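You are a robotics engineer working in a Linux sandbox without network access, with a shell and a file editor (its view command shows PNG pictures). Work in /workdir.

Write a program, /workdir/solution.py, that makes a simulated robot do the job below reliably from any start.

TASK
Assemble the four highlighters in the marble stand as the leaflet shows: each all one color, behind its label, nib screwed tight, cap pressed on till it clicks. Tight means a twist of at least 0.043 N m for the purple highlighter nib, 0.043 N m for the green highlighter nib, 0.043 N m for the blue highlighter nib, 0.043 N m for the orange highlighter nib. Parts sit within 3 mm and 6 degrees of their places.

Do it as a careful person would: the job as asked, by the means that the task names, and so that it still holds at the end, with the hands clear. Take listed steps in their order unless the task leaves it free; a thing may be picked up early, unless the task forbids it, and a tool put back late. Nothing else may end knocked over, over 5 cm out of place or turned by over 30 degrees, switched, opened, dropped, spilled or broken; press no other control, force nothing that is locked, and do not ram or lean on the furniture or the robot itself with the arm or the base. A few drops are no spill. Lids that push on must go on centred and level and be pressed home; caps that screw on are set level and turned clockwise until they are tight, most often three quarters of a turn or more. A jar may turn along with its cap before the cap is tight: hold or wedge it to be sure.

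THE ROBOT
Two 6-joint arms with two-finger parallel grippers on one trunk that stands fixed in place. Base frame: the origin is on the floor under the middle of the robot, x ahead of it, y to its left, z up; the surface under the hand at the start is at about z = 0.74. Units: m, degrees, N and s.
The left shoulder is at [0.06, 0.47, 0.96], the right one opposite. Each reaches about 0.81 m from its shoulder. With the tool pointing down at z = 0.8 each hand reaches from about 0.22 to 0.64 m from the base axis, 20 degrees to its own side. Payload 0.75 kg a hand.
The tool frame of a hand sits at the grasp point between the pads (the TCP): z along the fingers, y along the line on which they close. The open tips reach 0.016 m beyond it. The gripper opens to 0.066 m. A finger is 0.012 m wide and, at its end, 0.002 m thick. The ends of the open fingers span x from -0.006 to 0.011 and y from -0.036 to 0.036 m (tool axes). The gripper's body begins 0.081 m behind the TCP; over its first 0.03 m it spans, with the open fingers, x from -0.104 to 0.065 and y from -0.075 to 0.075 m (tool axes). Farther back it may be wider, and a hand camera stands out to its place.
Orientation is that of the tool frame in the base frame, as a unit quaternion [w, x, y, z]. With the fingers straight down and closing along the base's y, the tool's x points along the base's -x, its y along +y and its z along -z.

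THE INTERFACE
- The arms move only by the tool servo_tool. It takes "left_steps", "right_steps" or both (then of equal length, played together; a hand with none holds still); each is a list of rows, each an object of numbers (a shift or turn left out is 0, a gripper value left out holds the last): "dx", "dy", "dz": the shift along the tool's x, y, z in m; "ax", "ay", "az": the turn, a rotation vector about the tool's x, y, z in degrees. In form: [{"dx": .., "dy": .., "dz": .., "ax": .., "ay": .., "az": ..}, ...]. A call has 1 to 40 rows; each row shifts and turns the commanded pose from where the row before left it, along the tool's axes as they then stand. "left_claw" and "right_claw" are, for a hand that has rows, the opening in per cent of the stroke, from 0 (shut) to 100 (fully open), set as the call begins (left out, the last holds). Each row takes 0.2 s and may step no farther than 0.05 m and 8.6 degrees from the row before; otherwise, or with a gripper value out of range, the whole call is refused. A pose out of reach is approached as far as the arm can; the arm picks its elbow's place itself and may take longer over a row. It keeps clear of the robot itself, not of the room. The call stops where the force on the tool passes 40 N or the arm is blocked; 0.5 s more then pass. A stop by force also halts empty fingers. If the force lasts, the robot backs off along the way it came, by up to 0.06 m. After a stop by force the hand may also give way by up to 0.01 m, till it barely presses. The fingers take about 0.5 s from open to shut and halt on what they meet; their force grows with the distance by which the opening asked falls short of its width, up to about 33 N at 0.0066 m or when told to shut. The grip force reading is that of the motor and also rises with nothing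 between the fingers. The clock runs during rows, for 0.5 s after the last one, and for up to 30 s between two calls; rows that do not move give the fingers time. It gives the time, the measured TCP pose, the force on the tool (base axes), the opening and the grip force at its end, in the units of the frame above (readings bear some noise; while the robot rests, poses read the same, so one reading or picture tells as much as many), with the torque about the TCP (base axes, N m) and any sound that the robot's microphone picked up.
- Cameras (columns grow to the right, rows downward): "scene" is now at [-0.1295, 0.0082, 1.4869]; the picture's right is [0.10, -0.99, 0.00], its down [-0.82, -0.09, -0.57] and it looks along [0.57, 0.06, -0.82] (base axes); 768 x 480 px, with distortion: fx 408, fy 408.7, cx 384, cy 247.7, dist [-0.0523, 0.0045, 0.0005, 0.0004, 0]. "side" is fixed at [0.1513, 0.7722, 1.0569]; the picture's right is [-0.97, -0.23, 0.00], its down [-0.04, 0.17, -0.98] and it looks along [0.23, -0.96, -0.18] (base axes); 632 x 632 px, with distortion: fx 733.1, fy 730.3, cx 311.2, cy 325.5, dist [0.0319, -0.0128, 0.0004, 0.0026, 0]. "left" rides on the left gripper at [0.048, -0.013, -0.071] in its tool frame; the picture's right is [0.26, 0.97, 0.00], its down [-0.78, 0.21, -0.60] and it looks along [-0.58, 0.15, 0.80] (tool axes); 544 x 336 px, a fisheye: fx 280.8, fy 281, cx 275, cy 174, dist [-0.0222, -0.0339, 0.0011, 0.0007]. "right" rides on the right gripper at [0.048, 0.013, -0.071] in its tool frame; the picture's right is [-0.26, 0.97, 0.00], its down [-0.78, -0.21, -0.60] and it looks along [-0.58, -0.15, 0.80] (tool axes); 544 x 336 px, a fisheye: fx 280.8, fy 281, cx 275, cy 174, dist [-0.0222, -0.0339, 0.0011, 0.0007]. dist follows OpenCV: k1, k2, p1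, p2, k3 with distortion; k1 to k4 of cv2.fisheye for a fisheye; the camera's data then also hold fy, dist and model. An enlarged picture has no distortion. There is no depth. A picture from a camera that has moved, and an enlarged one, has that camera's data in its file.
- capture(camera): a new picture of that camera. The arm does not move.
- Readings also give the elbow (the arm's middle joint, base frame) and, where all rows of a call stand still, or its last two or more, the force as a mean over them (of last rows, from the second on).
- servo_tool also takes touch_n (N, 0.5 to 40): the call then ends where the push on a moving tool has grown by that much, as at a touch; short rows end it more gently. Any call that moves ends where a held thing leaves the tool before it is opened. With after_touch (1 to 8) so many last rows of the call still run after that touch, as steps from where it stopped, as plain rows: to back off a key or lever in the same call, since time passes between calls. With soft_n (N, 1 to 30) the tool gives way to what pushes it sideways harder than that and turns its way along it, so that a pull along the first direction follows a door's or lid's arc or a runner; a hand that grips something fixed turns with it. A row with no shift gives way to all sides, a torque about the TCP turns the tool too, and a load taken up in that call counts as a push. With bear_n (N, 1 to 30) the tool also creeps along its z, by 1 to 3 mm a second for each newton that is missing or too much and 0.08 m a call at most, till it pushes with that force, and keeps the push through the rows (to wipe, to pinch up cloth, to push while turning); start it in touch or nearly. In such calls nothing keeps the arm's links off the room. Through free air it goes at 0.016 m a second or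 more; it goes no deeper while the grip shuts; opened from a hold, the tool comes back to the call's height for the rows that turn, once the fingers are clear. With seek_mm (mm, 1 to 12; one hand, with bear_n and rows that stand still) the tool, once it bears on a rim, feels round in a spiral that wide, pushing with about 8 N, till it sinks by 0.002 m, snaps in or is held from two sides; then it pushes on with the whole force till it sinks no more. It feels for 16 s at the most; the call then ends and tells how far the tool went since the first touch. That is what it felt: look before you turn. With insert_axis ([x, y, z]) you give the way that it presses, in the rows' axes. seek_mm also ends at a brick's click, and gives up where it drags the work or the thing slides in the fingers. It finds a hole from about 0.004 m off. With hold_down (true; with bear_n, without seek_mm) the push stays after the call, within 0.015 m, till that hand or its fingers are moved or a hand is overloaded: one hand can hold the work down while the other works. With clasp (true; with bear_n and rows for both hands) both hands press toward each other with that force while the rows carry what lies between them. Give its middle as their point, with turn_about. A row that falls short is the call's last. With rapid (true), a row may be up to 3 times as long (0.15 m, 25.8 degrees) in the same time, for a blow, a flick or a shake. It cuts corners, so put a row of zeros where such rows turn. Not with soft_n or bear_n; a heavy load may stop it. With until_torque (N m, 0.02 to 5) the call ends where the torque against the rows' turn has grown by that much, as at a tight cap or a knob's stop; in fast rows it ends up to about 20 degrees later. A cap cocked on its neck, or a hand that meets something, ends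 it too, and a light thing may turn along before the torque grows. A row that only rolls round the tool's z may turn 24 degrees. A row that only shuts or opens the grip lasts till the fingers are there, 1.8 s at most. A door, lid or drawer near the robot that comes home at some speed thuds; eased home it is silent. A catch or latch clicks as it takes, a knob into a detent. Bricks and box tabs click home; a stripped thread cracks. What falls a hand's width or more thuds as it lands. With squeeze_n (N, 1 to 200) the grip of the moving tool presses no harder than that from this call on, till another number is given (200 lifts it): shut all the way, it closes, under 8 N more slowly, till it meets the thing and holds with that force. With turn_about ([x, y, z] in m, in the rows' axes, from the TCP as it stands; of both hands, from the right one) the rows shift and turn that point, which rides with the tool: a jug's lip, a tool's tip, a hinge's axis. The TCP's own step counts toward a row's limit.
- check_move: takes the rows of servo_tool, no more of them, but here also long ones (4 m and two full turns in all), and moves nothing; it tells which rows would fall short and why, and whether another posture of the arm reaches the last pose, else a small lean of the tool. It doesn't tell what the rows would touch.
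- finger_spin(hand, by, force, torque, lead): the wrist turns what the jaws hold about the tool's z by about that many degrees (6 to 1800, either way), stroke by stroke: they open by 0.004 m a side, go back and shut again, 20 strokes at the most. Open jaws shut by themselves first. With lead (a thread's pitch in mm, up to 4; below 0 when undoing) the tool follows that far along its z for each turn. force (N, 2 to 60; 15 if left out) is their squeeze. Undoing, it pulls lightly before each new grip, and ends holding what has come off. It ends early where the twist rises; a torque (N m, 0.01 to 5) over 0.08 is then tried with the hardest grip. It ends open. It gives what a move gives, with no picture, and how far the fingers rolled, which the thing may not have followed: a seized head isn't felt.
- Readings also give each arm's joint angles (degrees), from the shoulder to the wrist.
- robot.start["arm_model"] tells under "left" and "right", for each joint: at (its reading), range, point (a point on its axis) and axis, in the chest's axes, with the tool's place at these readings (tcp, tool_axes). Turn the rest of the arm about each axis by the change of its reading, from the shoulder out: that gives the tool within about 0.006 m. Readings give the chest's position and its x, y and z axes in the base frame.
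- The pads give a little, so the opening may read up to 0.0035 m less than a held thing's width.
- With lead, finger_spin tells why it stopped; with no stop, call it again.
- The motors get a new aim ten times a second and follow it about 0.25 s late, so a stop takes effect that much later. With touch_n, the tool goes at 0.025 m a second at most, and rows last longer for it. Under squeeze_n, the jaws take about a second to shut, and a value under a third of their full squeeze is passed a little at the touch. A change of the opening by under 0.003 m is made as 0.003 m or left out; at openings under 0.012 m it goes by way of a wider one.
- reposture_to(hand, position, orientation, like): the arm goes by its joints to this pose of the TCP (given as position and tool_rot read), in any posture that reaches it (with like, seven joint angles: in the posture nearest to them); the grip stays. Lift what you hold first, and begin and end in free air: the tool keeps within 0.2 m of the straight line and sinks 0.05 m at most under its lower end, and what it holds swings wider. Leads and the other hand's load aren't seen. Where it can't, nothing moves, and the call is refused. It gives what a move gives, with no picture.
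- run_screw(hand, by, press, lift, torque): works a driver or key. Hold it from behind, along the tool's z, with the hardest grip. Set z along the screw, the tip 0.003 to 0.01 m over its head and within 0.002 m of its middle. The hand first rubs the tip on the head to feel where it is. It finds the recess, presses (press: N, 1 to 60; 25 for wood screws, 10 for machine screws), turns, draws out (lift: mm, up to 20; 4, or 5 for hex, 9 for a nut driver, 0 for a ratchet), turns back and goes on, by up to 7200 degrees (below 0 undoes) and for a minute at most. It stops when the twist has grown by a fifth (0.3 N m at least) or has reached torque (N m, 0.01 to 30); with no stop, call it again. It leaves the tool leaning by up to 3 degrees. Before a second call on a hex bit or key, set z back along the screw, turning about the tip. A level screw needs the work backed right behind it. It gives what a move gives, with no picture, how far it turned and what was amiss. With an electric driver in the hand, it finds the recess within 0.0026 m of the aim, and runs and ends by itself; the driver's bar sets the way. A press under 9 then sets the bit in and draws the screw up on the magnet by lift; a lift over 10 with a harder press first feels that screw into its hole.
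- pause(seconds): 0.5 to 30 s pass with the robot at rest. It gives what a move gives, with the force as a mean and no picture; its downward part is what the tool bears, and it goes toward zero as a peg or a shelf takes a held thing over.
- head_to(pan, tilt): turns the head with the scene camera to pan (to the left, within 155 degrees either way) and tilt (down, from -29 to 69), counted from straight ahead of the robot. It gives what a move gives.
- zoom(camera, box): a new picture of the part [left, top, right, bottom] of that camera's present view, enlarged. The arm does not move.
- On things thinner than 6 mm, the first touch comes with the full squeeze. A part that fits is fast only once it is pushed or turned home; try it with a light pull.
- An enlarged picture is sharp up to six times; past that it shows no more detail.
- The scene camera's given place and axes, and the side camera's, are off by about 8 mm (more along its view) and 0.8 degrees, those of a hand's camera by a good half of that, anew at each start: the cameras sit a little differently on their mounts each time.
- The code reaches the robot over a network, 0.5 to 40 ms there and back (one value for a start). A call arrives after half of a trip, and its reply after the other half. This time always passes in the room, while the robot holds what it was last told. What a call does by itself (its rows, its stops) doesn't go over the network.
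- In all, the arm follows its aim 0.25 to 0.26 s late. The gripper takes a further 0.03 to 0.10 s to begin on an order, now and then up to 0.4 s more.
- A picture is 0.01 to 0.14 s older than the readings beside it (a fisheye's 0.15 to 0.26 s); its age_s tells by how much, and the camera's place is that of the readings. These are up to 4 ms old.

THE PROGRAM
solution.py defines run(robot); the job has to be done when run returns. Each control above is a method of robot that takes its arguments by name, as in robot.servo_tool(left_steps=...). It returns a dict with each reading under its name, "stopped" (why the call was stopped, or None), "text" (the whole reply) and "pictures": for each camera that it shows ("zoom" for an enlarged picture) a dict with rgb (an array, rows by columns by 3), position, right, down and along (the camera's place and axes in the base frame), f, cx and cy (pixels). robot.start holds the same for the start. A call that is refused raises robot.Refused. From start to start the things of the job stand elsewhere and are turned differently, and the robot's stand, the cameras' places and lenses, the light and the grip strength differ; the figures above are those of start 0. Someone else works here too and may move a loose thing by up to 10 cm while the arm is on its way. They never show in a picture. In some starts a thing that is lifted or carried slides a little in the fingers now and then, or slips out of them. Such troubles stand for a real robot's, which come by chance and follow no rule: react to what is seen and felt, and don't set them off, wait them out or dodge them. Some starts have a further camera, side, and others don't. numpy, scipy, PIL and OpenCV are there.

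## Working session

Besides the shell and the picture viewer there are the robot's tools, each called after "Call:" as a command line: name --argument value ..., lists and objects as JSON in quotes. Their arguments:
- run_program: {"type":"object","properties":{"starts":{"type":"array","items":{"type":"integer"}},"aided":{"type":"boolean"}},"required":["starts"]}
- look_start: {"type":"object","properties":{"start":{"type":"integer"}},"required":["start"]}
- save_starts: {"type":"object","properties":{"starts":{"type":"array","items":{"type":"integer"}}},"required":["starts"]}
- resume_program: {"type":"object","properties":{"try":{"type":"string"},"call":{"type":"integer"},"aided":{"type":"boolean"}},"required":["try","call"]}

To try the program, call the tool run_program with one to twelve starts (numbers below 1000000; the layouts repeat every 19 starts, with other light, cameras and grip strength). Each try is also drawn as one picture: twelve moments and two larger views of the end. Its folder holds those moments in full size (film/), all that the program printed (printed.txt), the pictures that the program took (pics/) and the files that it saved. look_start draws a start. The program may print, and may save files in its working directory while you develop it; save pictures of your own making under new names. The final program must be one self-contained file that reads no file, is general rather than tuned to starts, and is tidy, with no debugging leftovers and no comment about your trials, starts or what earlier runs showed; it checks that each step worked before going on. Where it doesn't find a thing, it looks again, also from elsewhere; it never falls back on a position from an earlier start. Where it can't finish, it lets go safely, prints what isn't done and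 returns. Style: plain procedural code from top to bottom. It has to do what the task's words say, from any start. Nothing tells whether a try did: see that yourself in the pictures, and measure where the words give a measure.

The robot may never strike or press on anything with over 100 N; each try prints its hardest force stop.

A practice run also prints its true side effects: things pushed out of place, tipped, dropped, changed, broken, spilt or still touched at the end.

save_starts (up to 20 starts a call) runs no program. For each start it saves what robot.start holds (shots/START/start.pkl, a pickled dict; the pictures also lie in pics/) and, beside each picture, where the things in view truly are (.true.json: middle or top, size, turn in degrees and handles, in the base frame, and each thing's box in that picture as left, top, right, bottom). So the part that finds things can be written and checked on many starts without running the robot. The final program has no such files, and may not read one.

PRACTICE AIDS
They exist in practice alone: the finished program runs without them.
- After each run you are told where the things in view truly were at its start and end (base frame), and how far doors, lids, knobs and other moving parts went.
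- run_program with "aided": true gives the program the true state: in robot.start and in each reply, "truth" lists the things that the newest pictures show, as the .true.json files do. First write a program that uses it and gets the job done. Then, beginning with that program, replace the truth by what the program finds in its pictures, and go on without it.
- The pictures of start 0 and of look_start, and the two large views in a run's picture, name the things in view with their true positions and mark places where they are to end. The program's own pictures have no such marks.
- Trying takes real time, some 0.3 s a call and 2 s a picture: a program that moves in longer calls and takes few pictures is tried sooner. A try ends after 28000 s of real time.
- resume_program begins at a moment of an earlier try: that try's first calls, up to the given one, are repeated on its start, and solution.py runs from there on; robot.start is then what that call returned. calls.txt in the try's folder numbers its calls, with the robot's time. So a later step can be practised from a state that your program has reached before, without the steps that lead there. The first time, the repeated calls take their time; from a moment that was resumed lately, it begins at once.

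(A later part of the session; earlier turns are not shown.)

```bash
cd /workdir; cat src/60_plan.py src/65_survey.py
```

```text
# ---------------------------------------------------------------- free room, and choosing grips

VOXEL = 3 * MM
ROOM_LOW = np.array([0.12, -0.51, TABLE_Z])
ROOM_SHAPE = np.array([210, 370, 72])
ROOMY = 60 * MM
RACK_SIZE = np.array([0.172, 0.040, 0.028])
PAD = np.array([1, 0, 9]) * MM
GRIP_HEIGHT = {"barrel": 62 * MM, "cartridge": 54 * MM, "nib": 15 * MM, "cap": 30 * MM}
TILTS = np.arange(-135, 136, 7.5)
AZIMUTHS = np.arange(0, 360, 7.5)
LYING = turn("y", 90)


def gap_for(kind):
    """The jaws' opening on the way to a part."""
    return 2 * RADIUS[kind] + 13 * MM


def gripper_balls(hand, width):
    """The gripper as balls (x, y, z, radius) in the tool's frame."""
    balls = [(0, y, -86, 17) for y in range(-62, 63, 15)] + [(-2, 0, -115, 30), (0, 0, -150, 38), (0, 0, -190, 38)]
    balls += [(-80, -8, -108, 24), (-80, 8, -108, 24), (-50, 0, -112, 15), (54, -14 * SIDE[hand], -80, 13), (32, -14 * SIDE[hand], -82, 8)]
    balls = [np.array(ball) * MM for ball in balls]
    for z in np.array([16.5, 9, 0, -10, -21, -33, -46, -58, -70]) * MM:
        x0, x1, thick = (np.interp(-z, -FINGER[:, 0], FINGER[:, i]) for i in (1, 2, 3))
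        for x in np.linspace(x0, x1, int((x1 - x0) / 0.016) + 2):
            balls += [(x, side * (width / 2 + y), z, 0) for side in (-1, 1) for y in (0, thick)]
    return np.array(balls)


def carve(room, pose, half, corner=0.0):
    """Enters a box with rounded upright edges, centred on the pose, into the grid of distances."""
    ends = (apply(pose, box_points(-half, half)) - ROOM_LOW) / VOXEL
    low = np.clip(ends.min(0) - ROOMY / VOXEL, 0, ROOM_SHAPE).astype(int)
    high = np.clip(ends.max(0) + ROOMY / VOXEL, 0, ROOM_SHAPE).astype(int)
    window = tuple(slice(a, b) for a, b in zip(low, high))
    beyond = abs(apply(inv(pose), np.moveaxis(np.mgrid[window], 0, -1) * VOXEL + ROOM_LOW)) - half
    across = np.linalg.norm(np.maximum(beyond[..., :2] + corner, 0), axis=-1) - corner
    room[window] = np.minimum(room[window], np.hypot(np.maximum(across, 0), np.maximum(beyond[..., 2], 0)))


def free_room(without=()):
    """For each grid point, the distance to the nearest thing."""
    room = S.fixtures.copy()
    for part in S.parts.values():
        if part.pose is not None and part not in without:
            r, length = RADIUS[part.kind], LENGTH[part.kind]
            carve(room, part.pose @ shift(0, 0, length / 2), np.array([r, r, length / 2]), r - SHAPES[part.kind][0][1] * MM)
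    return room


def distance_in(room, points):
    cells = np.clip(np.round((points - ROOM_LOW) / VOXEL).astype(np.int32), 0, ROOM_SHAPE - 1)
    return room[cells[..., 0], cells[..., 1], cells[..., 2]]


def clearance(room, hand, tools, width):
    """How far the gripper stays from things; the fingertips may come down to the table."""
    balls = gripper_balls(hand, width)
    points = apply(tools, balls[:, :3])
    over_table = points[..., 2] - TABLE_Z + np.where(balls[:, 2] > -5 * MM, 9 * MM, 0)
    return (np.minimum(distance_in(room, points), over_table) - balls[:, 3]).min(-1)


def grip(kind, azimuth, tilt):
    """The tool's pose in the frame of the part that it grips."""
    return shift(0, 0, GRIP_HEIGHT[kind]) @ pointing(azimuth, tilt) @ shift(-PAD)


def merits(room, hand, kind, poses, least_tilt=-180):
    """For each pose of a part, tilt and azimuth, how easy that grip is: about 1 at best, below 0 if it can't be done."""
    poses = np.asarray(poses)
    grips = grip(kind, *np.meshgrid(AZIMUTHS, TILTS))
    sensible = np.einsum("pi,tai->pta", poses[:, 2, :3], grips[..., :3, 2]) < -0.25
    sensible &= abs(np.einsum("pi,tai->pta", poses[:, 2, :3], grips[..., :3, 1])) < 0.06
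    sensible &= (TILTS >= least_tilt)[:, None] & (AZIMUTHS % (90 if kind == "barrel" else 7.5 if len(poses) < 9 else 15) == 0)
    p, t, a = np.nonzero(sensible)
    tools = poses[p] @ grips[t, a]
    spare = np.minimum(slack(hand, tools), slack(hand, shift(0, 0, 0.07) @ tools) + 2)
    fits = spare > 0
    tools, spare = tools[fits], spare[fits]
    gaps = np.minimum(*(clearance(room, hand, shift(0, 0, up) @ tools, gap_for(kind)) for up in (0, 0.02)))
    joints = inverse(hand, tools)
    merit = np.full(sensible.shape, -9.0)
    merit[p[fits], t[fits], a[fits]] = (np.tanh(np.minimum(spare / 9, gaps / (9 * MM))) + 0.1 * np.tanh(spare / 25) + 0.1 * np.tanh(gaps / 0.02)
                                        - 0.2 * (abs(joints[:, 3]) / 120) ** 2 - 0.1 * (joints[:, 5] / 160) ** 2 - 0.1 * tools[:, 2, 0] ** 4)
    return merit


def resting_places(room, kind):
    """Poses on bare table, far from other things, in which a part can be put down to be gripped anew."""
    spots = S.bare[np.linalg.norm(S.bare[:, None, :2] - np.array(list(SHOULDER.values()))[:, :2], axis=2).min(1) < 0.62]
    space = np.minimum(*(distance_in(room, spots + up * UP) for up in (0.01, 0.04))) - 0.05 * abs(spots[:, 1])
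    poses = []
    for _ in range(26):
        best = np.argmax(space)
        if space[best] > 22 * MM:
            spot = shift(spots[best])
            if kind != "cartridge":
                poses += [spot @ turn("z", yaw) for yaw in (range(0, 90, 15) if kind == "barrel" else [0])]
            if kind != "barrel" and distance_in(room, spots[best] + 0.01 * UP) > LENGTH[kind] / 2 + 16 * MM:
                poses += [spot @ shift(0, 0, RADIUS[kind]) @ turn("z", yaw) @ LYING @ shift(0, 0, -LENGTH[kind] / 2) for yaw in range(0, 360, 20)]
        space[np.linalg.norm(spots - spots[best], axis=1) < 0.035] = -1
    return poses


def plan(part, goal, stack):
    """The next leg of a part's way to its goal: hand, tilt, azimuth to take it at, pose to bring it to, azimuth there."""
    room, kind = free_room(without=[part]), part.kind
    near_goal = free_room(without=[part] + stack)
    take = np.array([merits(room, hand, kind, [part.pose])[0] for hand in HANDS])
    fit = np.array([merits(near_goal, hand, kind, [goal], 14)[0] for hand in HANDS])
    if kind == "nib":
        fit = np.min([np.roll(fit, i, axis=2) + 0.04 * i for i in range(5)], 0)
    take = take - part.failed
    worth = fit.max(2)
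    direct = np.minimum(take.max(2), worth) + 0.1 * (take.max(2) + worth)
    rests = resting_places(room, kind) if direct.max() < 0.8 else []
    if rests:
        there = np.array([merits(room, hand, kind, rests) for hand in HANDS]).swapaxes(0, 1)
        toll = np.array([0.25 if is_upright(rest) else 0.3 for rest in rests]) + 0.2 * (kind == "cartridge")
        for _ in range(2):
            onward = np.minimum(there.max(3), worth).max((1, 2))
            via = np.minimum(there.max(3), onward[:, None, None]) - toll[:, None, None]
            worth = np.maximum(worth, via.max(0))
        relayed = np.minimum(via, take.max(2) - toll[:, None, None]) + 0.1 * (take.max(2) + via)
        if relayed.max() > direct.max():
            r, h, t = np.unravel_index(relayed.argmax(), relayed.shape)
            if min(take[h, t].max(), there[r, h, t].max()) > 0:
                return SimpleNamespace(hand=HANDS[h], tilt=TILTS[t], take=AZIMUTHS[take[h, t].argmax()], pose=rests[r],
                                       put=AZIMUTHS[there[r, h, t].argmax()], final=False, merit=relayed.max())
    h, t = np.unravel_index(direct.argmax(), direct.shape)
    if min(take[h, t].max(), fit[h, t].max()) <= 0:
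        raise Trouble("no grip has room")
    return SimpleNamespace(hand=HANDS[h], tilt=TILTS[t], take=AZIMUTHS[take[h, t].argmax()], pose=goal,
                           put=AZIMUTHS[fit[h, t].argmax()], final=True, merit=direct.max())


# ---------------------------------------------------------------- surveying the table

LOW_THING, TALL_THING = 0.028, 0.14
CELLS = np.moveaxis(np.mgrid[:ROOM_SHAPE[0], :ROOM_SHAPE[1], :1], 0, -1)[:, :, 0] * VOXEL + ROOM_LOW
# Where a part shows its colour: rings (radius, height) along it, and the rings at both ends of the colour.
PROBES = {"barrel": ([(12.5, z) for z in (6, 22, 39, 56, 72)], [(12.5, 0), (12.5, 78), (6.6, 86)]),
          "cartridge": ([(4.5, z) for z in (30, 40, 50, 59)], [(2, 24), (2, 66)]),
          "nib": ([(9.1, 21), (7.5, 27), (4, 33)], [(9.1, 18), (9.1, 24), (1, 41)]),
          "cap": ([(11.4, z) for z in (5, 17, 30, 43)], [(11.4, 0), (11.4, 47)])}


def work_area(y0, y1, height):
    return box_points([0.23, S.stand[1, 3] + y0, TABLE_Z], [0.65, S.stand[1, 3] + y1, TABLE_Z + height])


def park(hands=HANDS):
    for hand in hands:
        if np.linalg.norm(missing(hand, park_pose(hand), PAD)) > 0.03:
            travel(hand, park_pose(hand), **claw(hand, STROKE))


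def survey_views(lean):
    """Two pictures from the head and two from each hand, from above."""
    park()
    views = [look("scene", work_area(y0, y1, 0.07), 0) for y0, y1 in ((-0.42, 0.04), (-0.04, 0.42))]
    for hand in HANDS:
        for y in np.array([0.30, 0.14]) * SIDE[hand]:
            poses = shift(0.40 + lean, S.stand[1, 3] + y, 1.03) @ pointing(-80 * SIDE[hand], np.arange(0, 40, 4))
            swing_to({hand: poses[np.argmax(slack(hand, poses) > 8)]})
            views.append(look(hand, work_area(y + 0.04 * SIDE[hand], y - 0.26 * SIDE[hand], 0), 0))
        swing_to({hand: park_pose(hand)})
    return views


def shown(view, image, points):
    """The image's values where the points show, and whether they are in sight there."""
    pixels = project(view, points)
    column, row = np.moveaxis(np.clip(np.round(pixels), 0, np.array(image.shape[::-1]) - 1).astype(int), -1, 0)
    return image[row, column], in_picture(view, pixels) & (finger_mask(view)[row, column] == 0)


def other_colours(view, colour):
    """For each pixel, whether a part of another colour stands in the way there."""
    if ("not", colour) not in view.maps:
        view.maps["not", colour] = np.max([likeness(view, other) for other in HUES if other != colour], 0) > 0.6
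    return view.maps["not", colour]


def colour_share(views, colour, points):
    values, seen = np.array([shown(view, likeness(view, colour), points) for view in views]).swapaxes(0, 1)
    seen *= ~np.array([shown(view, other_colours(view, colour), points)[0] for view in views])
    return (values * seen).sum(0) / np.maximum(seen.sum(0), 2)


def resemblance(views, kind, colour, poses):
    """For each pose, up to 1, how far the pictures show the colour inside the part's outline and not around it."""
    rings, ends = (np.array(table) * MM for table in PROBES[kind])
    foot, axis = poses[:, None, :3, 3], poses[:, None, :3, 2]
    spine, radii = foot + axis * rings[:, 1:], rings[:, :1]
    total, weight = 0.0, 0.5
    for view in views:
        ray = unit(spine.mean(1, keepdims=True) - view.pose[:3, 3])
        across = unit(np.cross(axis, ray))
        along = np.cross(ray, across)
        stretch, end_on = (axis * along).sum(-1), abs((axis * ray).sum(-1))
        tips = []
        for side in (-1, 1):
            reach = side * stretch * ends[:, 1] + end_on * ends[:, 0]
            radius, height = ends[reach.argmax(1)].T[..., None, None]
            tips.append((foot + axis * height, side * along, end_on[..., None] * radius))
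        inner = np.hstack([spine + share * radii * across for share in (-0.5, 0.5)] + [at + way * (r - 3 * MM) for at, way, r in tips] * 2)
        outer = np.hstack([spine + side * (radii + 4 * MM) * across for side in (-1, 1)] + [at + way * (r + 4 * MM) for at, way, r in tips] * 2)
        (inside, seen), (outside, _) = (shown(view, likeness(view, colour), points) for points in (inner, outer))
        score = inside.mean(1) - outside.mean(1)
        if kind == "nib":
            collar = shown(view, np.maximum(likeness(view, "black"), likeness(view, colour)), foot + axis * [[4 * MM], [11 * MM]])[0]
            score *= 0.6 + 0.4 * collar.mean(1)
        seen &= ~shown(view, other_colours(view, colour), inner)[0]
        counts = (seen.mean(1) > 0.8) * (2.0 if view.camera == "scene" else 1.0)
        total, weight = total + counts * score, weight + counts
    return total / weight


def footprint(points, grow):
    mask = np.zeros(CELLS.shape[:2], np.uint8)
    fill(mask, (points[:, 1::-1] - ROOM_LOW[1::-1]) / VOXEL, 1)
    return distance_transform_edt(mask == 0) * VOXEL <= grow


def stand_box():
    return apply(S.stand, box_points(-STAND_SIZE * [0.5, 0.5, 1], STAND_SIZE * [0.5, 0.5, 0]))


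def bare_table(views):
    """The grid cells where some picture shows the colour that the table has on both sides of the stand."""
    ahead, aside = np.moveaxis(abs(CELLS - S.stand[:3, 3] + [0.07, 0, 0])[..., :2], -1, 0)
    around = (ahead < 0.11) & (aside > 0.12) & (aside < 0.27)
    bare = np.zeros_like(around)
    for view in views:
        light = np.log(cv2.GaussianBlur(view.rgb, (0, 0), 1.2) + 6)
        (red, seen), (green, _), (blue, _) = (shown(view, light[..., i], CELLS) for i in range(3))
        tints, seen = np.dstack([red - green, blue - green]), seen & (green > 3.2)
        known = seen & (around if view.camera == "scene" else bare)
        if known.sum() > 300:
            samples = tints[known][::known.sum() // 300]
            table = samples[(np.linalg.norm(samples[:, None] - samples, axis=2) < 0.05).sum(1).argmax()]
            bare |= binary_opening(seen & (np.linalg.norm(tints - table, axis=2) < 0.45 * np.linalg.norm(table)), np.ones((3, 3)))
    patches, _ = label(bare & ~footprint(stand_box(), 0))
    return np.isin(patches, np.unique(patches[around & (patches > 0)]))


def map_fixtures(bare):
    """Takes whatever hides the table, other than the parts, for an obstacle: low if it is small, else tall."""
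    hidden = footprint(CELLS[bare], 0) & ~binary_dilation(bare) & ~footprint(stand_box(), 6 * MM)
    for part in others_than():
        if part_box(part.kind, part.pose)[:, 2].min() < TABLE_Z + 3 * MM:
            hidden &= ~footprint(part_box(part.kind, part.pose), 6 * MM)
    patches, _ = label(binary_dilation(binary_opening(hidden, np.ones((3, 3)))))
    small = np.bincount(patches.ravel())[patches] * VOXEL ** 2 < 0.011
    small &= ~np.isin(patches, patches[~footprint(stand_box(), 0.24)]) | (CELLS[..., 0] < S.stand[0, 3] - 0.12)
    heights = np.where(patches > 0, np.where(small, LOW_THING, TALL_THING), 0)
    behind = CELLS[..., 0] - np.maximum.accumulate(np.where(patches == 0, CELLS[..., 0], 0), axis=0)
    heights = np.where(CELLS[..., 0] > S.stand[0, 3] + 0.03, np.minimum(heights, 2 * behind), heights)  # leaflets lean back
    heights[CELLS[..., 0] < 0.17] = 0.095  # the robot's own base
    heights[footprint(stand_box(), 0)] = STAND_SIZE[2]
    solid = np.arange(ROOM_SHAPE[2]) * VOXEL < heights[..., None]
    S.fixtures = np.minimum(distance_transform_edt(~solid) * VOXEL, ROOMY).astype(np.float32)
    S.heights = heights
    S.bare = CELLS[::3, ::3][(distance_transform_edt(binary_fill_holes(bare)) * VOXEL > 0.05)[::3, ::3] & bare[::3, ::3]]


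def guesses_for(views, kind, colour, spots):
    """Poses, standing and lying, that put the part where the pictures show its colour."""
    centre = np.mean(PROBES[kind][0], axis=0)[1] * MM
    standing = spots + UP * (5 * MM if kind == "cartridge" else 0)
    lying = spots + UP * RADIUS[kind]
    standing, lying = (points[colour_share(views, colour, points + UP * up) > 0.5] for points, up in ((standing, centre), (lying, 0)))
    yaws = np.arange(0, 180 if kind == "cap" else 360, 6 if kind == "cartridge" else 10)
    return np.concatenate([shift(standing), (shift(lying)[:, None] @ turn("z", yaws) @ LYING @ shift(0, 0, -centre)).reshape(-1, 4, 4)])


def overlaps(kind, poses, other):
    local = apply(inv(other.pose), middle(kind, poses))
    beyond = local[..., 2] - np.clip(local[..., 2], 0, LENGTH[other.kind])
    return np.hypot(np.linalg.norm(local[..., :2], axis=-1), beyond) < RADIUS[other.kind] + RADIUS[kind] / 2


def finds_of(views, part, spots):
    """The likeliest poses of a part, measured in all pictures, each with a mark from 0 to 2."""
    kind, finds = part.kind, []
    poses = guesses_for(views, kind, part.colour, spots)
    for other in others_than(part):
        poses = poses[~overlaps(kind, poses, other)]
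    scores = resemblance(views, kind, part.colour, poses) if len(poses) else np.zeros(1)
    while scores.max() > 0.25 and len(finds) < 8 and not any(mark > 1.45 for mark, _ in finds):
        pose = poses[scores.argmax()]
        twins = [pose]
        if kind == "barrel":
            twins = [pose @ turn("z", yaw) for yaw in (0, 30, 60)] if is_upright(pose) else [pose, reversed_pose(kind, pose)]
        for twin in twins:
            fitted, share = fit_part(views, part, twin, level_frame(twin), resting_spread(twin), others_than(part))
            finds.append((scores.max() + share, fitted))
        alike = (np.linalg.norm(middle(kind, poses) - middle(kind, pose), axis=1) < 0.012) & (poses[:, 2, 2].round() == pose[2, 2].round())
        scores[alike | (scores < max(finds, key=lambda find: find[0])[0] - 0.85)] = 0
    return finds


def find_parts(views, bare):
    spots = CELLS[footprint(CELLS[bare], 0) & (distance_transform_edt(~bare) * VOXEL < 0.024) & ~footprint(stand_box(), 0)]
    finds = [(mark, part, pose) for part in S.parts.values() if part.pose is None for mark, pose in finds_of(views, part, spots)]
    for mark, part, pose in sorted(finds, key=lambda find: -find[0]):
        if mark > 0.7 and part.pose is None and not any(overlaps(part.kind, pose, other) for other in others_than()):
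            part.pose, part.mark = pose, mark
    for part in others_than():
        if not part.placed:
            part.pose, share = fit_part(views, part, part.pose, level_frame(part.pose), resting_spread(part.pose), others_than(part))
            log("found", part, round(part.mark, 2), round(share, 2), middle(part.kind, part.pose).round(4), is_upright(part.pose))
            part.either_way = part.kind == "cap" and not is_upright(part.pose)


def survey(lean):
    """Finds every loose part, and the free room."""
    views = survey_views(lean)
    for part in S.parts.values():
        if not part.placed:
            part.pose = None
    S.fixtures = np.full(ROOM_SHAPE, ROOMY, np.float32)
    carve(S.fixtures, raised(S.stand, -STAND_SIZE[2] / 2), STAND_SIZE / 2)
    bare = bare_table(views)
    find_parts(views, bare)
    map_fixtures(bare)
```

```bash
cd /workdir; cat src/70_act.py src/75_fit.py src/80_main.py
```

```text
# ---------------------------------------------------------------- taking, carrying and putting down

def load_balls(hand):
    balls = gripper_balls(hand, opening(hand))
    if S.held[hand]:
        part, seat = S.held[hand]
        axis = apply(seat, [[0, 0, z] for z in np.linspace(0.005, LENGTH[part.kind] - 0.005, 5)])
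        balls = np.vstack([balls, np.c_[axis, np.full(5, RADIUS[part.kind])]])
    return balls


def travel(hand, goal, floor=0.112, **options):
    """Goes straight up, over everything on the table, and straight down to the goal."""
    balls = load_balls(hand)
    tops = [part_box(part.kind, part.pose)[:, 2].max() for part in S.parts.values() if part.pose is not None]
    floor = max([top + 0.022 for top in tops] + [TABLE_Z + floor])

    def above_all(pose):
        points = apply(pose, balls[:, :3])
        lift = max(floor - (points[:, 2] - balls[:, 3]).min(), 0)
        while lift < 0.25 and (distance_in(S.fixtures, points + lift * UP) - balls[:, 3]).min() < 12 * MM:
            lift += 0.01
        return raised(pose, lift)

    start, over_goal = tool(hand), above_all(raised(goal, 0.015))
    across = np.array([above_all(pose) for pose in forward(hand, joint_line(hand, above_all(start), over_goal))])
    down = straight_line(hand, over_goal, goal, 0.022)
    joints = np.vstack([straight_line(hand, start, above_all(start), 0.025), inverse(hand, across), down])
    poses = commands_for(hand, np.clip(joints, JOINT_LOW - 2 + S.offset[hand], JOINT_HIGH + 2 + S.offset[hand]), trust=0)
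    send({hand: poses + poses[-1:] * 2}, **options)


def check_part(hand, part):
    """Measures a resting part from close by."""
    view = look(hand, part_box(part.kind, part.pose, 6 * MM))
    spread = (4, 4, 0.7, 1, 1, 10) if is_upright(part.pose) else (4, 4, 0.7, 0.1, 1, 10)
    pose, share = fit_part([view], part, part.pose, level_frame(part.pose), spread, others_than(part))
    log("check", part.kind, part.colour, round(share, 2), ((pose - part.pose)[:3, 3] / MM).round(1), angle_between(pose[:3, 2], part.pose[:3, 2]).round(1))
    if share < 0.5:
        raise Trouble(f"{part} is not where it was")
    part.pose = pose
    return view


def find_open_end(cap):
    """Looks at one end of a lying cap from close by: the bore is dark under its rim, the lid is even."""
    room, centre, choices = free_room(without=[cap]), middle("cap", cap.pose), []
    for hand in HANDS:
        for pose in outlooks(hand, centre):
            eye = (pose @ S.seat[hand])[:3, 3] - centre
            end = centre + cap.pose[:3, 2] * np.sign(eye @ cap.pose[:3, 2]) * LENGTH["cap"] / 2
            if distance_in(room, end + unit(eye) * np.linspace(0.02, 0.14, 13)[:, None]).min() > 8 * MM:
                choices.append(((abs(eye @ cap.pose[:3, 2]) - LENGTH["cap"] / 2) / (eye @ eye), hand, pose))
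    if not choices:
        raise Trouble(f"no camera can see the ends of {cap}")
    _, hand, pose = max(choices, key=lambda choice: choice[0])
    park([OTHER[hand]])
    travel(hand, pose, **claw(hand, STROKE))
    view = check_part(hand, cap)
    if apply(inv(cap.pose), view.pose[:3, 3])[2] > 0:
        cap.pose = reversed_pose("cap", cap.pose)
    disc = apply(turn("z", np.arange(0, 360, 15)), np.array([[r, 0, 0] for r in (2, 4, 6, 8)]) * MM).reshape(-1, 3)
    light = sample(cv2.GaussianBlur(view.rgb.max(2), (0, 0), 1.5), project(view, apply(cap.pose, disc)))
    log("open end?", cap, np.percentile(light, [5, 25, 50, 75, 95]).round())
    if np.percentile(light, 5) > 0.68 * np.percentile(light, 95):
        cap.pose = reversed_pose("cap", cap.pose)
    cap.either_way = False


def check_held(hand, also=()):
    """Measures how the held part sits in the fingers."""
    part, seat = S.held[hand]
    view = look(hand, np.vstack([part_box(part.kind, tool(hand) @ seat, 4 * MM), *also]))
    pose, share = fit_part([view], part, view.tool @ seat, shift(-view.tool[:3, 3]) @ view.tool, (3, 1, 3, 0.7, 6, 0.7), others_than(part), held=True)
    log("held", part.kind, round(share, 2), (apply(inv(view.tool) @ pose, [0, 0, GRIP_HEIGHT[part.kind]]) / MM).round(1),
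        np.degrees(untwist(inv(view.tool) @ pose @ inv(seat))[3:]).round(1), "width", opening(hand))
    if share < 0.4:
        raise Trouble(f"{part} does not sit in the fingers as it should")
    S.held[hand] = part, inv(view.tool) @ pose
    return view


def take(part, leg):
    hand = leg.hand
    park([OTHER[hand]])
    hold = lambda: part.pose @ grip(part.kind, leg.take, leg.tilt)
    over = part_box(part.kind, part.pose)[:, 2].max() - apply(hold(), PAD)[2] + 0.024
    travel(hand, raised(hold(), over), **claw(hand, gap_for(part.kind)))
    check_part(hand, part)
    log("  take miss", (sink_to(hand, hold(), PAD, 1.2 * MM) / MM).round(1))
    set_jaws(hand, 0, squeeze_n=200)
    seat = inv(hold()) @ part.pose @ turn("z", leg.take)
    log("  gripped", opening(hand), S.reading[hand + "_grasp_force"], (apply(inv(hold()) @ tool(hand), PAD) / MM - PAD / MM).round(1))
    if abs(opening(hand) - 2 * RADIUS[part.kind] + 1.5 * MM) > 3 * MM:
        raise Trouble(f"the fingers missed {part}")
    S.held[hand], part.origin, part.pose = (part, seat), (part.pose, leg.take), None
    glide(hand, raised(tool(hand), 0.035), 0.012)


def holding_at(hand, pose, azimuth):
    """The tool's pose that puts the held part at this pose."""
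    return pose @ turn("z", azimuth) @ inv(S.held[hand][1])


def let_go(hand, pose):
    part, _ = S.held[hand]
    set_jaws(hand, gap_for(part.kind))
    S.held[hand], part.pose = None, pose


def rise(hand, part):
    """Lifts the open fingers straight up, off a part."""
    over = part_box(part.kind, part.pose)[:, 2].max() + 0.022 - apply(tool(hand), PAD)[2]
    glide(hand, raised(tool(hand), over), 0.012, still=2)


def put_down(hand, pose, azimuth):
    part, _ = S.held[hand]
    travel(hand, holding_at(hand, raised(pose, 0.022), azimuth))
    check_held(hand)
    log("  put miss", (sink_to(hand, holding_at(hand, raised(pose, -0.7 * MM), azimuth), PAD, 2 * MM, tries=1) / MM).round(1))
    let_go(hand, pose)
    rise(hand, part)
    check_part(hand, part)


def seek(hand):
    """Has the robot feel round for the opening under the held part; tells whether it was found."""
    reply = call("servo_tool", **{hand + "_steps": [{"dz": 0}] * 3}, bear_n=3, seek_mm=4, insert_axis=(-read_pose(hand)[2, :3]).tolist())
    take_over(hand)
    return "sank" in reply["text"]


def lower(hand, pose, point, depth):
    """Goes down in short steps, to a depth below the pose or till something stops the hand; gives how deep it got."""
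    sunk, stalls = missing(hand, pose, point)[2], 0
    while sunk < depth and stalls < 2:
        nudge(hand, raised(pose, -sunk - 3 * MM), point)
        before, sunk = sunk, missing(hand, pose, point)[2]
        stalls = stalls + 1 if sunk < before + 0.6 * MM else 0
        log("  feel", (missing(hand, pose, point) / MM).round(1), S.reading[hand + "_contact_force"])
    return sunk


def feel_in(hand, entry, point, depth):
    """Lowers the held part by this depth into its place, feeling round where it stops on the rim; tells whether it got in."""
    log("  aim", (sink_to(hand, raised(entry, 1.5 * MM), point, 0.7 * MM) / MM).round(1))
    return lower(hand, entry, point, depth) >= depth or seek(hand)


# ---------------------------------------------------------------- putting the highlighters together

SOCKET_DEPTH = 28 * MM
# Above the barrel's lower end: where a part's lower end belongs, and where it first meets what is there already.
HOME = {"barrel": 0.0, "cartridge": 26 * MM, "nib": 78 * MM, "cap": 78 * MM}
MOUTH = {"barrel": SOCKET_DEPTH, "cartridge": 86 * MM, "nib": 100 * MM, "cap": 119.5 * MM}
NIB_PLAY, NIB_TURN = 6 * MM, 1080.0
SCREW_GAP, SCREW_SQUEEZE = 30 * MM, 24


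def socket_pose(colour):
    return S.stand @ shift(SLOT_X[S.labels.index(colour)], SOCKET_Y, -SOCKET_DEPTH)


def stack_of(colour):
    return [part for part in S.parts.values() if part.colour == colour and part.placed]


def home_of(part):
    """Where the part belongs: upright, and on the axis of its barrel's neck."""
    socket, barrel = socket_pose(part.colour), S.parts["barrel", part.colour]
    if part is barrel:
        return socket
    return shift(np.r_[(apply(barrel.pose, 82 * MM * UP) - socket[:3, 3])[:2], HOME[part.kind]]) @ socket


def neck_box(colour):
    return apply(S.parts["barrel", colour].pose, box_points([-0.015, -0.015, 0.05], [0.015, 0.015, 0.09]))


def check_barrel(view, colour, also=()):
    """Measures a barrel in the stand, and moves what it carries along with it."""
    barrel = S.parts["barrel", colour]
    pose, share = fit_part([view], barrel, barrel.pose, np.eye(4), (2, 2, 0.4, 1, 1, 2), others_than(barrel) + list(also))
    log("barrel", colour, round(share, 2), (apply(inv(socket_pose(colour)) @ pose, 82 * MM * UP) / MM).round(1))
    if share < 0.45:
        raise Trouble(f"{barrel} is not where it was")
    move = pose @ inv(barrel.pose)
    for part in stack_of(colour):
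        part.pose = move @ part.pose


def check_socket(view, colour, azimuth):
    """Makes sure that the dark socket lies below the held barrel."""
    rim = raised(socket_pose(colour), SOCKET_DEPTH) @ turn("z", azimuth)
    inside, outside = (np.median(sample(view.rgb.mean(2), project(view, apply(rim, np.array(points) * MM)))) for points in (
        [(x, y, 0) for x in (-8, -5) for y in (-7, 0, 7)], [(-15, y, 0) for y in (-8, 0, 8)] + [(-6, y, 0) for y in (-16, 16)]))
    log("socket", colour, round(inside / outside, 2))
    if inside > 0.8 * outside:
        raise Trouble("the socket is not where it was")


def hover(hand, part, azimuth):
    """Brings the held part over its place and measures both; gives the tool's pose for each height over home."""
    height = MOUTH[part.kind] - HOME[part.kind] + (0.026 if part.kind == "barrel" else 0.016)
    travel(hand, holding_at(hand, raised(home_of(part), height), azimuth))
    if part.kind == "barrel":
        check_socket(check_held(hand, [part_box("barrel", socket_pose(part.colour), 8 * MM)[::2] + UP * 0.036]), part.colour, azimuth)
    else:
        view = check_held(hand, [neck_box(part.colour)])
        check_barrel(view, part.colour, [Part(part.kind, part.colour, view.tool @ S.held[hand][1])])
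    over_home = holding_at(hand, home_of(part), azimuth)
    return lambda height: raised(over_home, height)


def slide_in(hand, part, azimuth, last):
    """Lowers a barrel or a cartridge into its opening, lets go at the last height and leaves the rest to its weight."""
    at = hover(hand, part, azimuth)
    foot = S.held[hand][1][:3, 3]
    entry = at(MOUTH[part.kind] - HOME[part.kind])
    if not feel_in(hand, entry, foot, 7 * MM) or missing(hand, entry, foot)[2] < 5 * MM:
        raise Trouble(f"{part} did not go in")
    aside = -missing(hand, at(0), foot) * [1, 1, 0]
    miss = sink_to(hand, shift(aside) @ at(last), foot, 2 * MM, tries=1)
    log("  in", (aside / MM).round(1), (miss / MM).round(1), S.reading[hand + "_contact_force"])
    if miss[2] < -6 * MM:
        raise Trouble(f"{part} stuck on its way in")
    part.placed = True
    let_go(hand, home_of(part))


def swing_round(hand, pose, degrees):
    """Swings the tool round an upright axis; pose gives the tool's pose for each angle."""
    steps = np.linspace(degrees[0], degrees[1], int(abs(degrees[1] - degrees[0]) / 7) + 2)[1:]
    return send({hand: commands_for(hand, inverse(hand, np.array([pose(angle) for angle in steps])), trust=0)})


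def start_nib(hand, nib, azimuth):
    """Sets the nib over the cartridge on to the neck and turns it into the thread."""
    at = hover(hand, nib, azimuth)
    seat = S.held[hand][1]
    if not feel_in(hand, at(MOUTH["nib"] - HOME["nib"]), seat[:3, 3], 6 * MM):
        raise Trouble(f"{nib} did not go over the cartridge")
    nib.placed, nib.pose, S.held[hand] = True, raised(home_of(nib), NIB_PLAY), None  # the thread catches it from here on
    if lower(hand, at(NIB_PLAY), seat[:3, 3], 3 * MM) < -0.9 * MM:
        seek(hand)
    log("  seated", (missing(hand, at(0), seat[:3, 3]) / MM).round(1), S.reading[hand + "_contact_force"])
    swing_round(hand, lambda angle: raised(nib.pose, -3 * MM) @ turn("z", angle) @ inv(seat), (azimuth, azimuth - 30))
    nib.turned = 30
    set_jaws(hand, SCREW_GAP)


def screwing_grip(nib):
    """The hand, tilt and span of azimuths that give the longest easy stroke."""
    room, best = free_room(without=stack_of(nib.colour)), (0, None)
    for hand in HANDS:
        merit = merits(room, hand, "nib", [raised(home_of(nib), 3 * MM)], 7)[0]
        for tilt, row in zip(TILTS, merit):
            for count in range(4, 21) if tilt < 50 else ():
                worst = np.min([np.roll(row, i) for i in range(count + 1)], 0)
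                worth = min(worst.max(), 0.45) * count * np.cos(np.radians(tilt)) ** 4
                if worth > best[0]:
                    best = worth, (hand, tilt, AZIMUTHS[worst.argmax()], AZIMUTHS[worst.argmax()] - 7.5 * count)
    if not best[1]:
        raise Trouble(f"no hand has room to turn {nib}")
    return best[1]


def tighten(nib):
    """Screws the nib down stroke by stroke, till the twist rises and the fingers slip round it."""
    hand, tilt, first, last = screwing_grip(nib)
    log("screwing", nib, hand, tilt, first, last)
    at = lambda azimuth, up=0.0: raised(home_of(nib), 3 * MM + up) @ grip("nib", azimuth, tilt)
    park([OTHER[hand]])
    travel(hand, at(first, 0.045), **claw(hand, SCREW_GAP))
    if height_over_home(hand, nib) > NIB_PLAY + 2 * MM:
        raise Trouble(f"{nib} does not sit on its neck")
    free, hard = [], 0
    while hard < 2 and nib.turned < NIB_TURN + 500:
        log("  regrip", (missing(hand, at(first), PAD) / MM).round(1), (sink_to(hand, at(first), PAD, tries=1) / MM).round(1))
        set_jaws(hand, 0, squeeze_n=SCREW_SQUEEZE)
        if abs(opening(hand) - 2 * RADIUS["nib"] + MM) > 2.5 * MM:
            raise Trouble(f"the fingers missed {nib}")
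        azimuth, hard = first, 0
        while azimuth > last and hard < 2:
            step = min(azimuth - last, max(NIB_TURN - 60 - nib.turned, 25))
            swing_round(hand, at, (azimuth, azimuth - step))
            azimuth, nib.turned = azimuth - step, nib.turned + step
            resistance = -np.dot(S.reading[hand + "_moment"], tool(hand)[:3, 2])
            if nib.turned < NIB_TURN - 100:
                free.append(resistance)
            else:
                hard = hard + 1 if resistance > np.median(free or [0.03]) + 0.075 else 0
            log("  stroke", nib.turned, round(resistance, 3), opening(hand), (missing(hand, at(azimuth), PAD) / MM).round(1), S.reading[hand + "_contact_force"])
        set_jaws(hand, SCREW_GAP)
        if hard < 2:
            swing_round(hand, lambda angle: at(angle, 7 * MM), (azimuth, first))
    nib.pose = home_of(nib)
    rise(hand, nib)
    if height_over_home(hand, nib) > 1.0 * MM or hard < 2:
        nib.turned = NIB_TURN - 90
        raise Trouble(f"{nib} is not tight yet")


def bear_down(hand, pose, point, limit):
    """Pushes down ever harder, keeping a point of the tool on its line, till there is a click or the push is at the limit."""
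    S.heard = ""
    for _ in range(22):
        aside = 0.7 * missing(hand, pose, point)
        send({hand: [shift(aside[0], aside[1], -3 * MM) @ S.command[hand]] * 2})
        log("  press", (missing(hand, pose, point) / MM).round(1), S.reading[hand + "_contact_force"], S.heard)
        if S.heard or S.reading[hand + "_contact_force"][2] > limit:
            break
    heard = S.heard
    send({hand: commands_for(hand, [read_joints(hand) + S.offset[hand]], trust=0)})
    return "snap" in heard or "click" in heard


def press_cap(hand, cap, azimuth):
    at = hover(hand, cap, azimuth)
    foot = S.held[hand][1][:3, 3]
    if not feel_in(hand, at(26 * MM), foot, 17 * MM) or missing(hand, at(12 * MM), foot)[2] < 0:
        raise Trouble(f"{cap} did not go over the nib")
    cap.placed, cap.pose, S.held[hand] = True, home_of(cap), None
    cap.clicked = bear_down(hand, at(0), foot, 26)
    set_jaws(hand, gap_for("cap"))


def push_home(part):
    """Presses on the top of a part with the shut fingertips."""
    room, choices = free_room(without=stack_of(part.colour)), []
    top = raised(home_of(part), LENGTH[part.kind] + 7 * MM - GRIP_HEIGHT[part.kind])
    for hand in HANDS:
        merit = merits(room, hand, part.kind, [top], 0)[0] - TILTS[:, None] / 60 * (TILTS[:, None] > 0)
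        t, a = np.unravel_index(merit.argmax(), merit.shape)
        choices.append((merit.max(), hand, top @ grip(part.kind, AZIMUTHS[a], TILTS[t])))
    _, hand, pose = max(choices, key=lambda choice: choice[0])
    tip = np.array([2.5, 0, 16]) * MM
    pose = shift((top[:3, 3] - apply(pose, tip)) * [1, 1, 0]) @ pose
    park([OTHER[hand]])
    travel(hand, raised(pose, 0.04), **claw(hand, 0 if part.kind != "barrel" else 6 * MM))
    sink_to(hand, raised(pose, 10 * MM), tip, tries=1)
    clicked = bear_down(hand, pose, tip, 30 if part.kind == "cap" else 8)
    glide(hand, raised(pose, 0.02), still=2, **claw(hand, gap_for(part.kind)))
    return hand, clicked


def height_over_home(hand, part):
    """Looks at a part in the stand; tells how much too high it sits."""
    view = look(hand, np.vstack([part_box(part.kind, part.pose, 4 * MM)[1::2], neck_box(part.colour)]))
    if part.kind == "barrel":
        pose, share = fit_part([view], part, part.pose, np.eye(4), (0.7, 0.7, 3, 1, 1, 2), others_than(part))
    elif part.kind == "nib" or part.kind == "cap":
        check_barrel(view, part.colour)
        others = [other for other in others_than(part) if other.colour != part.colour or other.kind == "barrel"]
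        pose, share = fit_part([view], part, part.pose, np.eye(4), (0.4, 0.4, 4, 1.5, 1.5, 0.1), others)
    else:  # only its white end tells a cartridge from the barrel behind it
        check_barrel(view, part.colour)
        flank = apply(part.pose, 71 * MM * UP) + RADIUS["cartridge"] * unit((view.pose[:3, 3] - part.pose[:3, 3]) * [1, 1, 0])
        heights = np.arange(-8, 40) * MM
        white = sample(likeness(view, part.colour), project(view, flank + heights[:, None] * UP)) < 0.3
        white = white[:-3] & white[1:-2] & white[2:-1] & white[3:]
        pose, share = raised(part.pose, max(heights[white.argmax()] + MM, 0)), white.any()
    height = pose[2, 3] - home_of(part)[2, 3]
    log("home", part, round(float(share), 2), round(height / MM, 1), ((pose - home_of(part))[:2, 3] / MM).round(1))
    if share < 0.4:
        raise Trouble(f"{part} does not show in its place")
    part.pose = pose
    return height


def bring(part):
    """Takes a loose part to its place, putting it down on the way if it needs another grip or the other hand."""
    for _ in range(4):
        if part.either_way:
            find_open_end(part)
        leg = plan(part, home_of(part), stack_of(part.colour))
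        log("LEG", part, {k: v for k, v in vars(leg).items() if k != "pose"}, leg.pose[:3, 3], is_upright(leg.pose))
        take(part, leg)
        if not leg.final:
            put_down(leg.hand, leg.pose, leg.put)
            continue
        if part.kind == "nib":
            start_nib(leg.hand, part, leg.put)
        elif part.kind == "cap":
            press_cap(leg.hand, part, leg.put)
        else:
            slide_in(leg.hand, part, leg.put, 1.5 * MM if part.kind == "barrel" else 19 * MM)
        rise(leg.hand, part)
        return leg.hand
    raise Trouble(f"{part} does not get nearer to its place")


def assemble(part):
    hand = None if part.placed else bring(part)
    if part.kind == "nib":
        tighten(part)
    elif hand is None or height_over_home(hand, part) > 2.5 * MM or (part.kind == "cap" and not part.clicked):
        hand, _ = push_home(part)
        if height_over_home(hand, part) > 2.5 * MM:
            raise Trouble(f"{part} sits too high")
    part.done = True


# ---------------------------------------------------------------- the job

MAXT = 2


def free_hands():
    """Puts back what a hand still holds, lets go and lifts both hands clear."""
    for hand in HANDS:
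        if S.held[hand]:
            part, _ = S.held[hand]
            if opening(hand) > RADIUS[part.kind]:
                pose, azimuth = part.origin
                travel(hand, holding_at(hand, raised(pose, 0.035), azimuth))
                check_held(hand)
                feel_in(hand, holding_at(hand, raised(pose, 0.024), azimuth), S.held[hand][1][:3, 3], 0.021)
            S.held[hand] = None
        set_jaws(hand, max(min(opening(hand) + 12 * MM, STROKE), SCREW_GAP))
        if tool(hand)[2, 3] < TABLE_Z + 0.16:
            glide(hand, raised(tool(hand), TABLE_Z + 0.16 - tool(hand)[2, 3]), 0.015)


def next_part(kind):
    """The part of this kind to go on with: the one that was tried least, and of those the one with the most room."""
    before = KINDS[:KINDS.index(kind)]
    parts = [part for part in S.parts.values() if part.kind == kind and not part.done and part.attempts < 5
             and all(S.parts[other, part.colour].done for other in before)]

    def ease(part):
        if part.pose is None or part.placed:
            return -10 * part.attempts - 5 * (part.pose is None)
        room = free_room(without=[part])
        return min(max(merits(room, hand, kind, [part.pose]).max() for hand in HANDS), 0.9) - 10 * part.attempts + part.pose[2, 2]

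    return max(parts, key=ease, default=None)


def do_job(robot):
    begin(robot)
    calibrate()
    survey(0)
    checkpoint("survey")
    assemble_all()


def assemble_all():
    for kind in KINDS:
        while part := next_part(kind):
            try:
                if part.pose is None:
                    raise Trouble(f"{part} was not found")
                assemble(part)
                checkpoint(f"{part.colour}_{kind}")
            except Trouble as trouble:
                print("Trying again:", trouble)
                log("TROUBLE", trouble)
                part.attempts += 1
                if sum(p.attempts for p in S.parts.values()) > MAXT: return
                free_hands()
                survey(0.04 * (part.attempts % 3 - 1))
                checkpoint(f"{part.colour}_{kind}_{part.attempts}")
    park()
    log("NOT DONE", [str(part) for part in S.parts.values() if not part.done])
```

```bash
cd /workdir; ls runs | tail -8; grep -v "stroke\|  feel" runs/028_start20/log.txt | cut -c1-230 | tail -130
```

```text
027_start20
027_start24
027_start25
027_start26
028_start20
028_start24
028_start25
028_start26
[332 477s] check nib orange 1.0 [ 0.9  0.8 -0. ] 0.1
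[335 480s]   take miss [-0.2 -0.5  0.3]
[336 481s]   gripped 0.0171 29.0 [-0.6  0.   0.2]
[339 485s] held nib 0.82 [0.9 0.1 9.3] [ 0.1 -0.1 -0. ] width 0.0171
[339 485s] barrel orange 0.77 [-0.8 -1.  82.2]
[345 490s]   aim [ 0.2 -0.2  2.3]
[354 496s]   seated [-0.8  2.1 -5.8] [-0.7, 3.3, 10.1]
[357 501s] screwing the orange nib left 7.5 135.0 -15.0
[359 506s] barrel orange 0.88 [ 0.  -0.8 82.2]
[359 506s] home the orange nib 0.95 6.0 [-0.2 -0.2]
[363 510s]   regrip [ -0.3  -0.9 -43.8] [-0.4  0.5  1.6]
[368 523s]   regrip [-0.4 -0.5 -6.6] [ 0.9 -0.  -0.4]
[374 537s]   regrip [ 0.  -0.5 -6.1] [-1.8 -0.3 -0.3]
[381 551s]   regrip [-0.5  0.3 -6.1] [ 0.1 -1.4  3.4]
[387 565s]   regrip [-0.3 -0.4 -6.1] [-0.4 -0.7  0.2]
[393 579s]   regrip [-0.3 -0.7 -6.3] [ 0.9 -0.1  2.3]
[400 594s]   regrip [-0.1 -0.3 -6.6] [ 0.2 -1.5  3.2]
[409 610s]   regrip [-0.2 -0.6 -6.2] [0.8 0.2 2.4]
[415 616s] barrel orange 0.77 [-0.2 -0.7 82.2]
[415 616s] home the orange nib 0.82 0.4 [-0.3  0. ]
[415 616s] CHECKPOINT orange_nib 415
[415 616s] LEG the blue nib {'hand': 'right', 'tilt': np.float64(30.0), 'take': np.float64(337.5), 'put': np.float64(180.0), 'final': True, 'merit': np.float64(0.9057967109086061)} [0.4411 0.0795 0.8252] True
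[418 626s] check nib blue 1.0 [-1.6  0.3 -0.6] 0.5
[421 629s]   take miss [0.  0.1 0.3]
[422 630s]   gripped 0.0171 28.7 [0.5 0.7 0.3]
[425 637s] held nib 0.96 [ 0.2 -0.7  9.8] [ 0.2  0.9 -0.1] width 0.0171
[425 637s] barrel blue 0.88 [ 0.2 -0.2 82.2]
[430 641s]   aim [0.2 0.7 4.7]
[439 663s]   seated [ 1.  -5.8 -7.1] [-3.7, -4.7, -0.6]
[442 668s] screwing the blue nib left 7.5 105.0 -45.0
[445 677s] barrel blue 0.98 [ 0.3 -0.8 82.2]
[445 677s] home the blue nib 0.91 6.0 [-0.2 -0. ]
[448 680s]   regrip [ -1.7  -0.4 -44.2] [-0.7 -0.3 -0.7]
[454 694s]   regrip [-1.  -0.6 -6.3] [-0.2 -0.9  0.5]
[461 708s]   regrip [-0.1 -0.1 -6.5] [-0.4  0.1  0.5]
[468 722s]   regrip [-0.3  0.1 -7. ] [-0.8  1.2  1.8]
[475 736s]   regrip [-0.2 -0.9 -5.7] [-0.3 -0.3  1.1]
[482 750s]   regrip [-0.6 -0.4 -6.9] [ 1. -0.  3.]
[489 764s]   regrip [ 0.1 -0.7 -6.3] [-0.9 -1.2  0.8]
[499 780s]   regrip [-0.2 -0.7 -7. ] [-0.3 -0.2  2.2]
[507 790s] barrel blue 0.98 [-0.3 -1.  82.3]
[507 790s] home the blue nib 0.79 0.6 [0.  0.2]
[507 790s] CHECKPOINT blue_nib 507
[507 790s] LEG the green nib {'hand': 'right', 'tilt': np.float64(-105.0), 'take': np.float64(180.0), 'put': np.float64(180.0), 'final': False, 'merit': np.float64(0.14204182489158695)} [ 0.4005 -0.0671  0.7491] False
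[510 800s] check nib green 0.98 [-0.8  0.3 -0.9] 0.5
[513 803s]   take miss [0.6 0.4 1.7]
[514 804s]   gripped 0.0171 29.2 [-0.5 -1.1  1.8]
[517 809s] held nib 0.96 [ 1.1 -0.7  8.6] [ 0.  -0.8 -0.1] width 0.0174
[520 812s]   put miss [-0.6  0.1  0.2]
[523 815s] check nib green 0.95 [-0.  -4.1 -0.3] 0.7
[523 815s] LEG the green nib {'hand': 'left', 'tilt': np.float64(60.0), 'take': np.float64(0.0), 'put': np.float64(0.0), 'final': False, 'merit': np.float64(0.495551692226359)} [0.4156 0.282  0.7491] False
[526 828s] check nib green 0.98 [ 1.5 -0.4 -0.2] 0.5
[529 831s]   take miss [0.4 0.7 0.3]
[530 832s]   gripped 0.0174 28.9 [-0.9  0.5  0.5]
[534 845s] held nib 0.65 [2.7 0.1 8.6] [-0.4  1.5  0.7] width 0.0174
[537 847s]   put miss [-0.2  0.5 -1. ]
[540 850s] check nib green 1.0 [-1.4  0.8  0.3] 0.3
[540 850s] LEG the green nib {'hand': 'left', 'tilt': np.float64(45.0), 'take': np.float64(0.0), 'put': np.float64(240.0), 'final': False, 'merit': np.float64(0.7944289426083384)} [0.426 0.3   0.74 ] True
[542 854s] check nib green 1.0 [ 0.6  0.  -0.1] 0.1
[545 857s]   take miss [-0.4  0.   0.6]
[546 858s]   gripped 0.0171 29.1 [-0.9 -0.1  0.3]
[549 868s] held nib 0.65 [2.2 0.1 9.2] [ 0.1  0.7 -0.1] width 0.0171
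[552 870s]   put miss [-0.6  0.1 -0. ]
[555 873s] check nib green 0.92 [ 0.5  0.5 -0.4] 0.2
[555 873s] LEG the green nib {'hand': 'left', 'tilt': np.float64(15.0), 'take': np.float64(52.5), 'put': np.float64(7.5), 'final': True, 'merit': np.float64(1.2267132369819993)} [0.4589 0.1283 0.8252] True
[558 883s] check nib green 1.0 [-0.8 -1.4 -0. ] 0.2
[561 885s]   take miss [-1.   0.6  0. ]
[562 886s]   gripped 0.0171 29.0 [ 0.6 -1.4 -0.1]
[565 895s] held nib 0.79 [0.5 0.1 8.8] [-0.1 -0.2  0. ] width 0.0171
[565 895s] barrel green 0.8 [-0.4 -1.3 81.8]
[568 897s]   aim [ 0.4 -0.6 -0.2]
[576 903s]   seated [-1.3  1.  -5.7] [5.0, -2.4, 14.4]
[579 907s] screwing the green nib left 7.5 105.0 -45.0
[581 913s] barrel green 0.88 [-0.  -0.6 81.9]
[581 913s] home the green nib 0.83 5.7 [-0.2 -0. ]
[584 916s]   regrip [ -0.3  -0.4 -45.8] [ 0.6 -0.1 -0.2]
[590 929s]   regrip [-0.5 -0.6 -6.3] [-0.4 -0.3  1.1]
[596 942s]   regrip [-0.3 -0.6 -6.6] [ 0.  -0.5 -0.2]
[602 956s]   regrip [-0.6 -0.3 -7.1] [ 0.1 -0.6  0. ]
[608 970s]   regrip [-1.  -1.  -6.5] [0.7 0.7 1. ]
[614 983s]   regrip [-0.4 -0.3 -6.4] [ 0.2 -0.3  0.4]
[620 996s]   regrip [-0.  -0.6 -6.2] [-0.9  0.2 -0.5]
[629 1012s]   regrip [-0.1 -0.6 -6.4] [-0.8 -0.2  0.1]
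[635 1018s] barrel green 0.78 [-0.1 -0.5 81.9]
[635 1018s] home the green nib 0.83 -0.0 [-0.4  0.3]
[635 1018s] CHECKPOINT green_nib 635
[635 1018s] LEG the orange cap {'hand': 'right', 'tilt': np.float64(22.5), 'take': np.float64(345.0), 'put': np.float64(165.0), 'final': True, 'merit': np.float64(1.3227763234020837)} [0.4233 0.0302 0.8252] True
[638 1027s] check cap orange 0.92 [-1.3  0.1 -0.7] 0.7
[641 1030s]   take miss [ 0.2 -0.1 -0.3]
[642 1031s]   gripped 0.0216 28.7 [-0.3 -0.3  0.3]
[645 1036s] held cap 0.72 [ 0.2 -0.6  9.4] [-0.2  0.7  0.1] width 0.0216
[645 1036s] barrel orange 0.97 [ 0.3 -0.8 82.2]
[651 1041s]   aim [ 0.9 -0.3  2.9]
[658 1046s]   press [-1.8  0.5 -7. ] [-2.1, -2.6, 3.9] 
[659 1047s]   press [-1.4  0.2 -4.2] [1.0, 1.8, 3.6] 
[660 1048s]   press [-1.5 -0.5 -2.3] [-0.4, -0.4, 4.3] 
[661 1049s]   press [-1.2 -2.5 -1.3] [4.0, 5.2, 9.9] snap
[665 1053s] barrel orange 0.9 [-0.4 -0.1 82.3]
[665 1053s] home the orange cap 0.89 0.4 [-0.   0.1]
[665 1053s] CHECKPOINT orange_cap 665
[665 1053s] LEG the blue cap {'hand': 'left', 'tilt': np.float64(30.0), 'take': np.float64(292.5), 'put': np.float64(0.0), 'final': True, 'merit': np.float64(1.169770776382732)} [0.441  0.0791 0.8252] True
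[668 1065s] check cap blue 0.92 [ 1.   0.5 -0.4] 0.6
[671 1067s]   take miss [ 0.5  0.3 -0.4]
[672 1068s]   gripped 0.0213 28.9 [-0.9 -1.2 -0.1]
[675 1074s] held cap 0.76 [ 1.  -0.1  8.9] [-0.1  0.3  0.1] width 0.0213
[675 1074s] barrel blue 0.0 [-0.3 -1.  82.3]
[675 1074s] TROUBLE the blue barrel is not where it was
[677 1078s] held cap 0.7 [1.  0.  9.5] [-0.  -0.1  0. ] width 0.0213
[682 1082s]   aim [ 0.6 -0.1  2.1]
[706 1116s] found the purple cap 1.75 0.87 [ 0.4735 -0.1441  0.7638] True
[706 1116s] found the green cap 1.68 0.82 [ 0.3296 -0.1904  0.7633] True
[706 1116s] found the blue cap 1.63 0.79 [ 0.3014 -0.1399  0.7634] True
[706 1116s] CHECKPOINT blue_cap_1 706
[706 1116s] LEG the green cap {'hand': 'right', 'tilt': np.float64(45.0), 'take': np.float64(142.5), 'put': np.float64(165.0), 'final': True, 'merit': np.float64(0.9166887628140737)} [0.4594 0.1276 0.8252] True
[708 1124s] check cap green 0.93 [-0.9  0.5 -0.8] 0.8
[711 1127s]   take miss [-0.9  0.1 -0.5]
[712 1128s]   gripped 0.0216 28.4 [ 1.  -0.8 -0.4]
[715 1135s] held cap 0.67 [-3.2 -0.5 11.2] [ 0.2  1.5 -0.2] width 0.0216
[715 1135s] barrel green 0.0 [-0.1 -0.5 81.9]
[715 1135s] TROUBLE the green barrel is not where it was
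[718 1141s] held cap 0.53 [-3.6 -0.7 14.2] [0.  0.2 0. ] width 0.0216
[720 1143s]   aim [-0.5  0.2 -0.3]
[743 1177s] found the purple cap 1.75 0.88 [ 0.4735 -0.1442  0.7637] True
[743 1177s] found the green cap 1.72 0.88 [ 0.333  -0.1942  0.7634] True
[743 1177s] found the blue cap 1.69 0.84 [ 0.3013 -0.14    0.7635] True
[743 1177s] CHECKPOINT green_cap_1 743
[743 1177s] LEG the purple cap {'hand': 'right', 'tilt': np.float64(7.5), 'take': np.float64(37.5), 'put': np.float64(60.0), 'final': False, 'merit': np.float64(1.0316981262385123)} [ 0.255 -0.087  0.74 ] True
[745 1184s] check cap purple 0.48 [-2.  -1.2 -0.2] 0.7
[745 1184s] TROUBLE the purple cap is not where it was
[745 1184s] real time 1226
```

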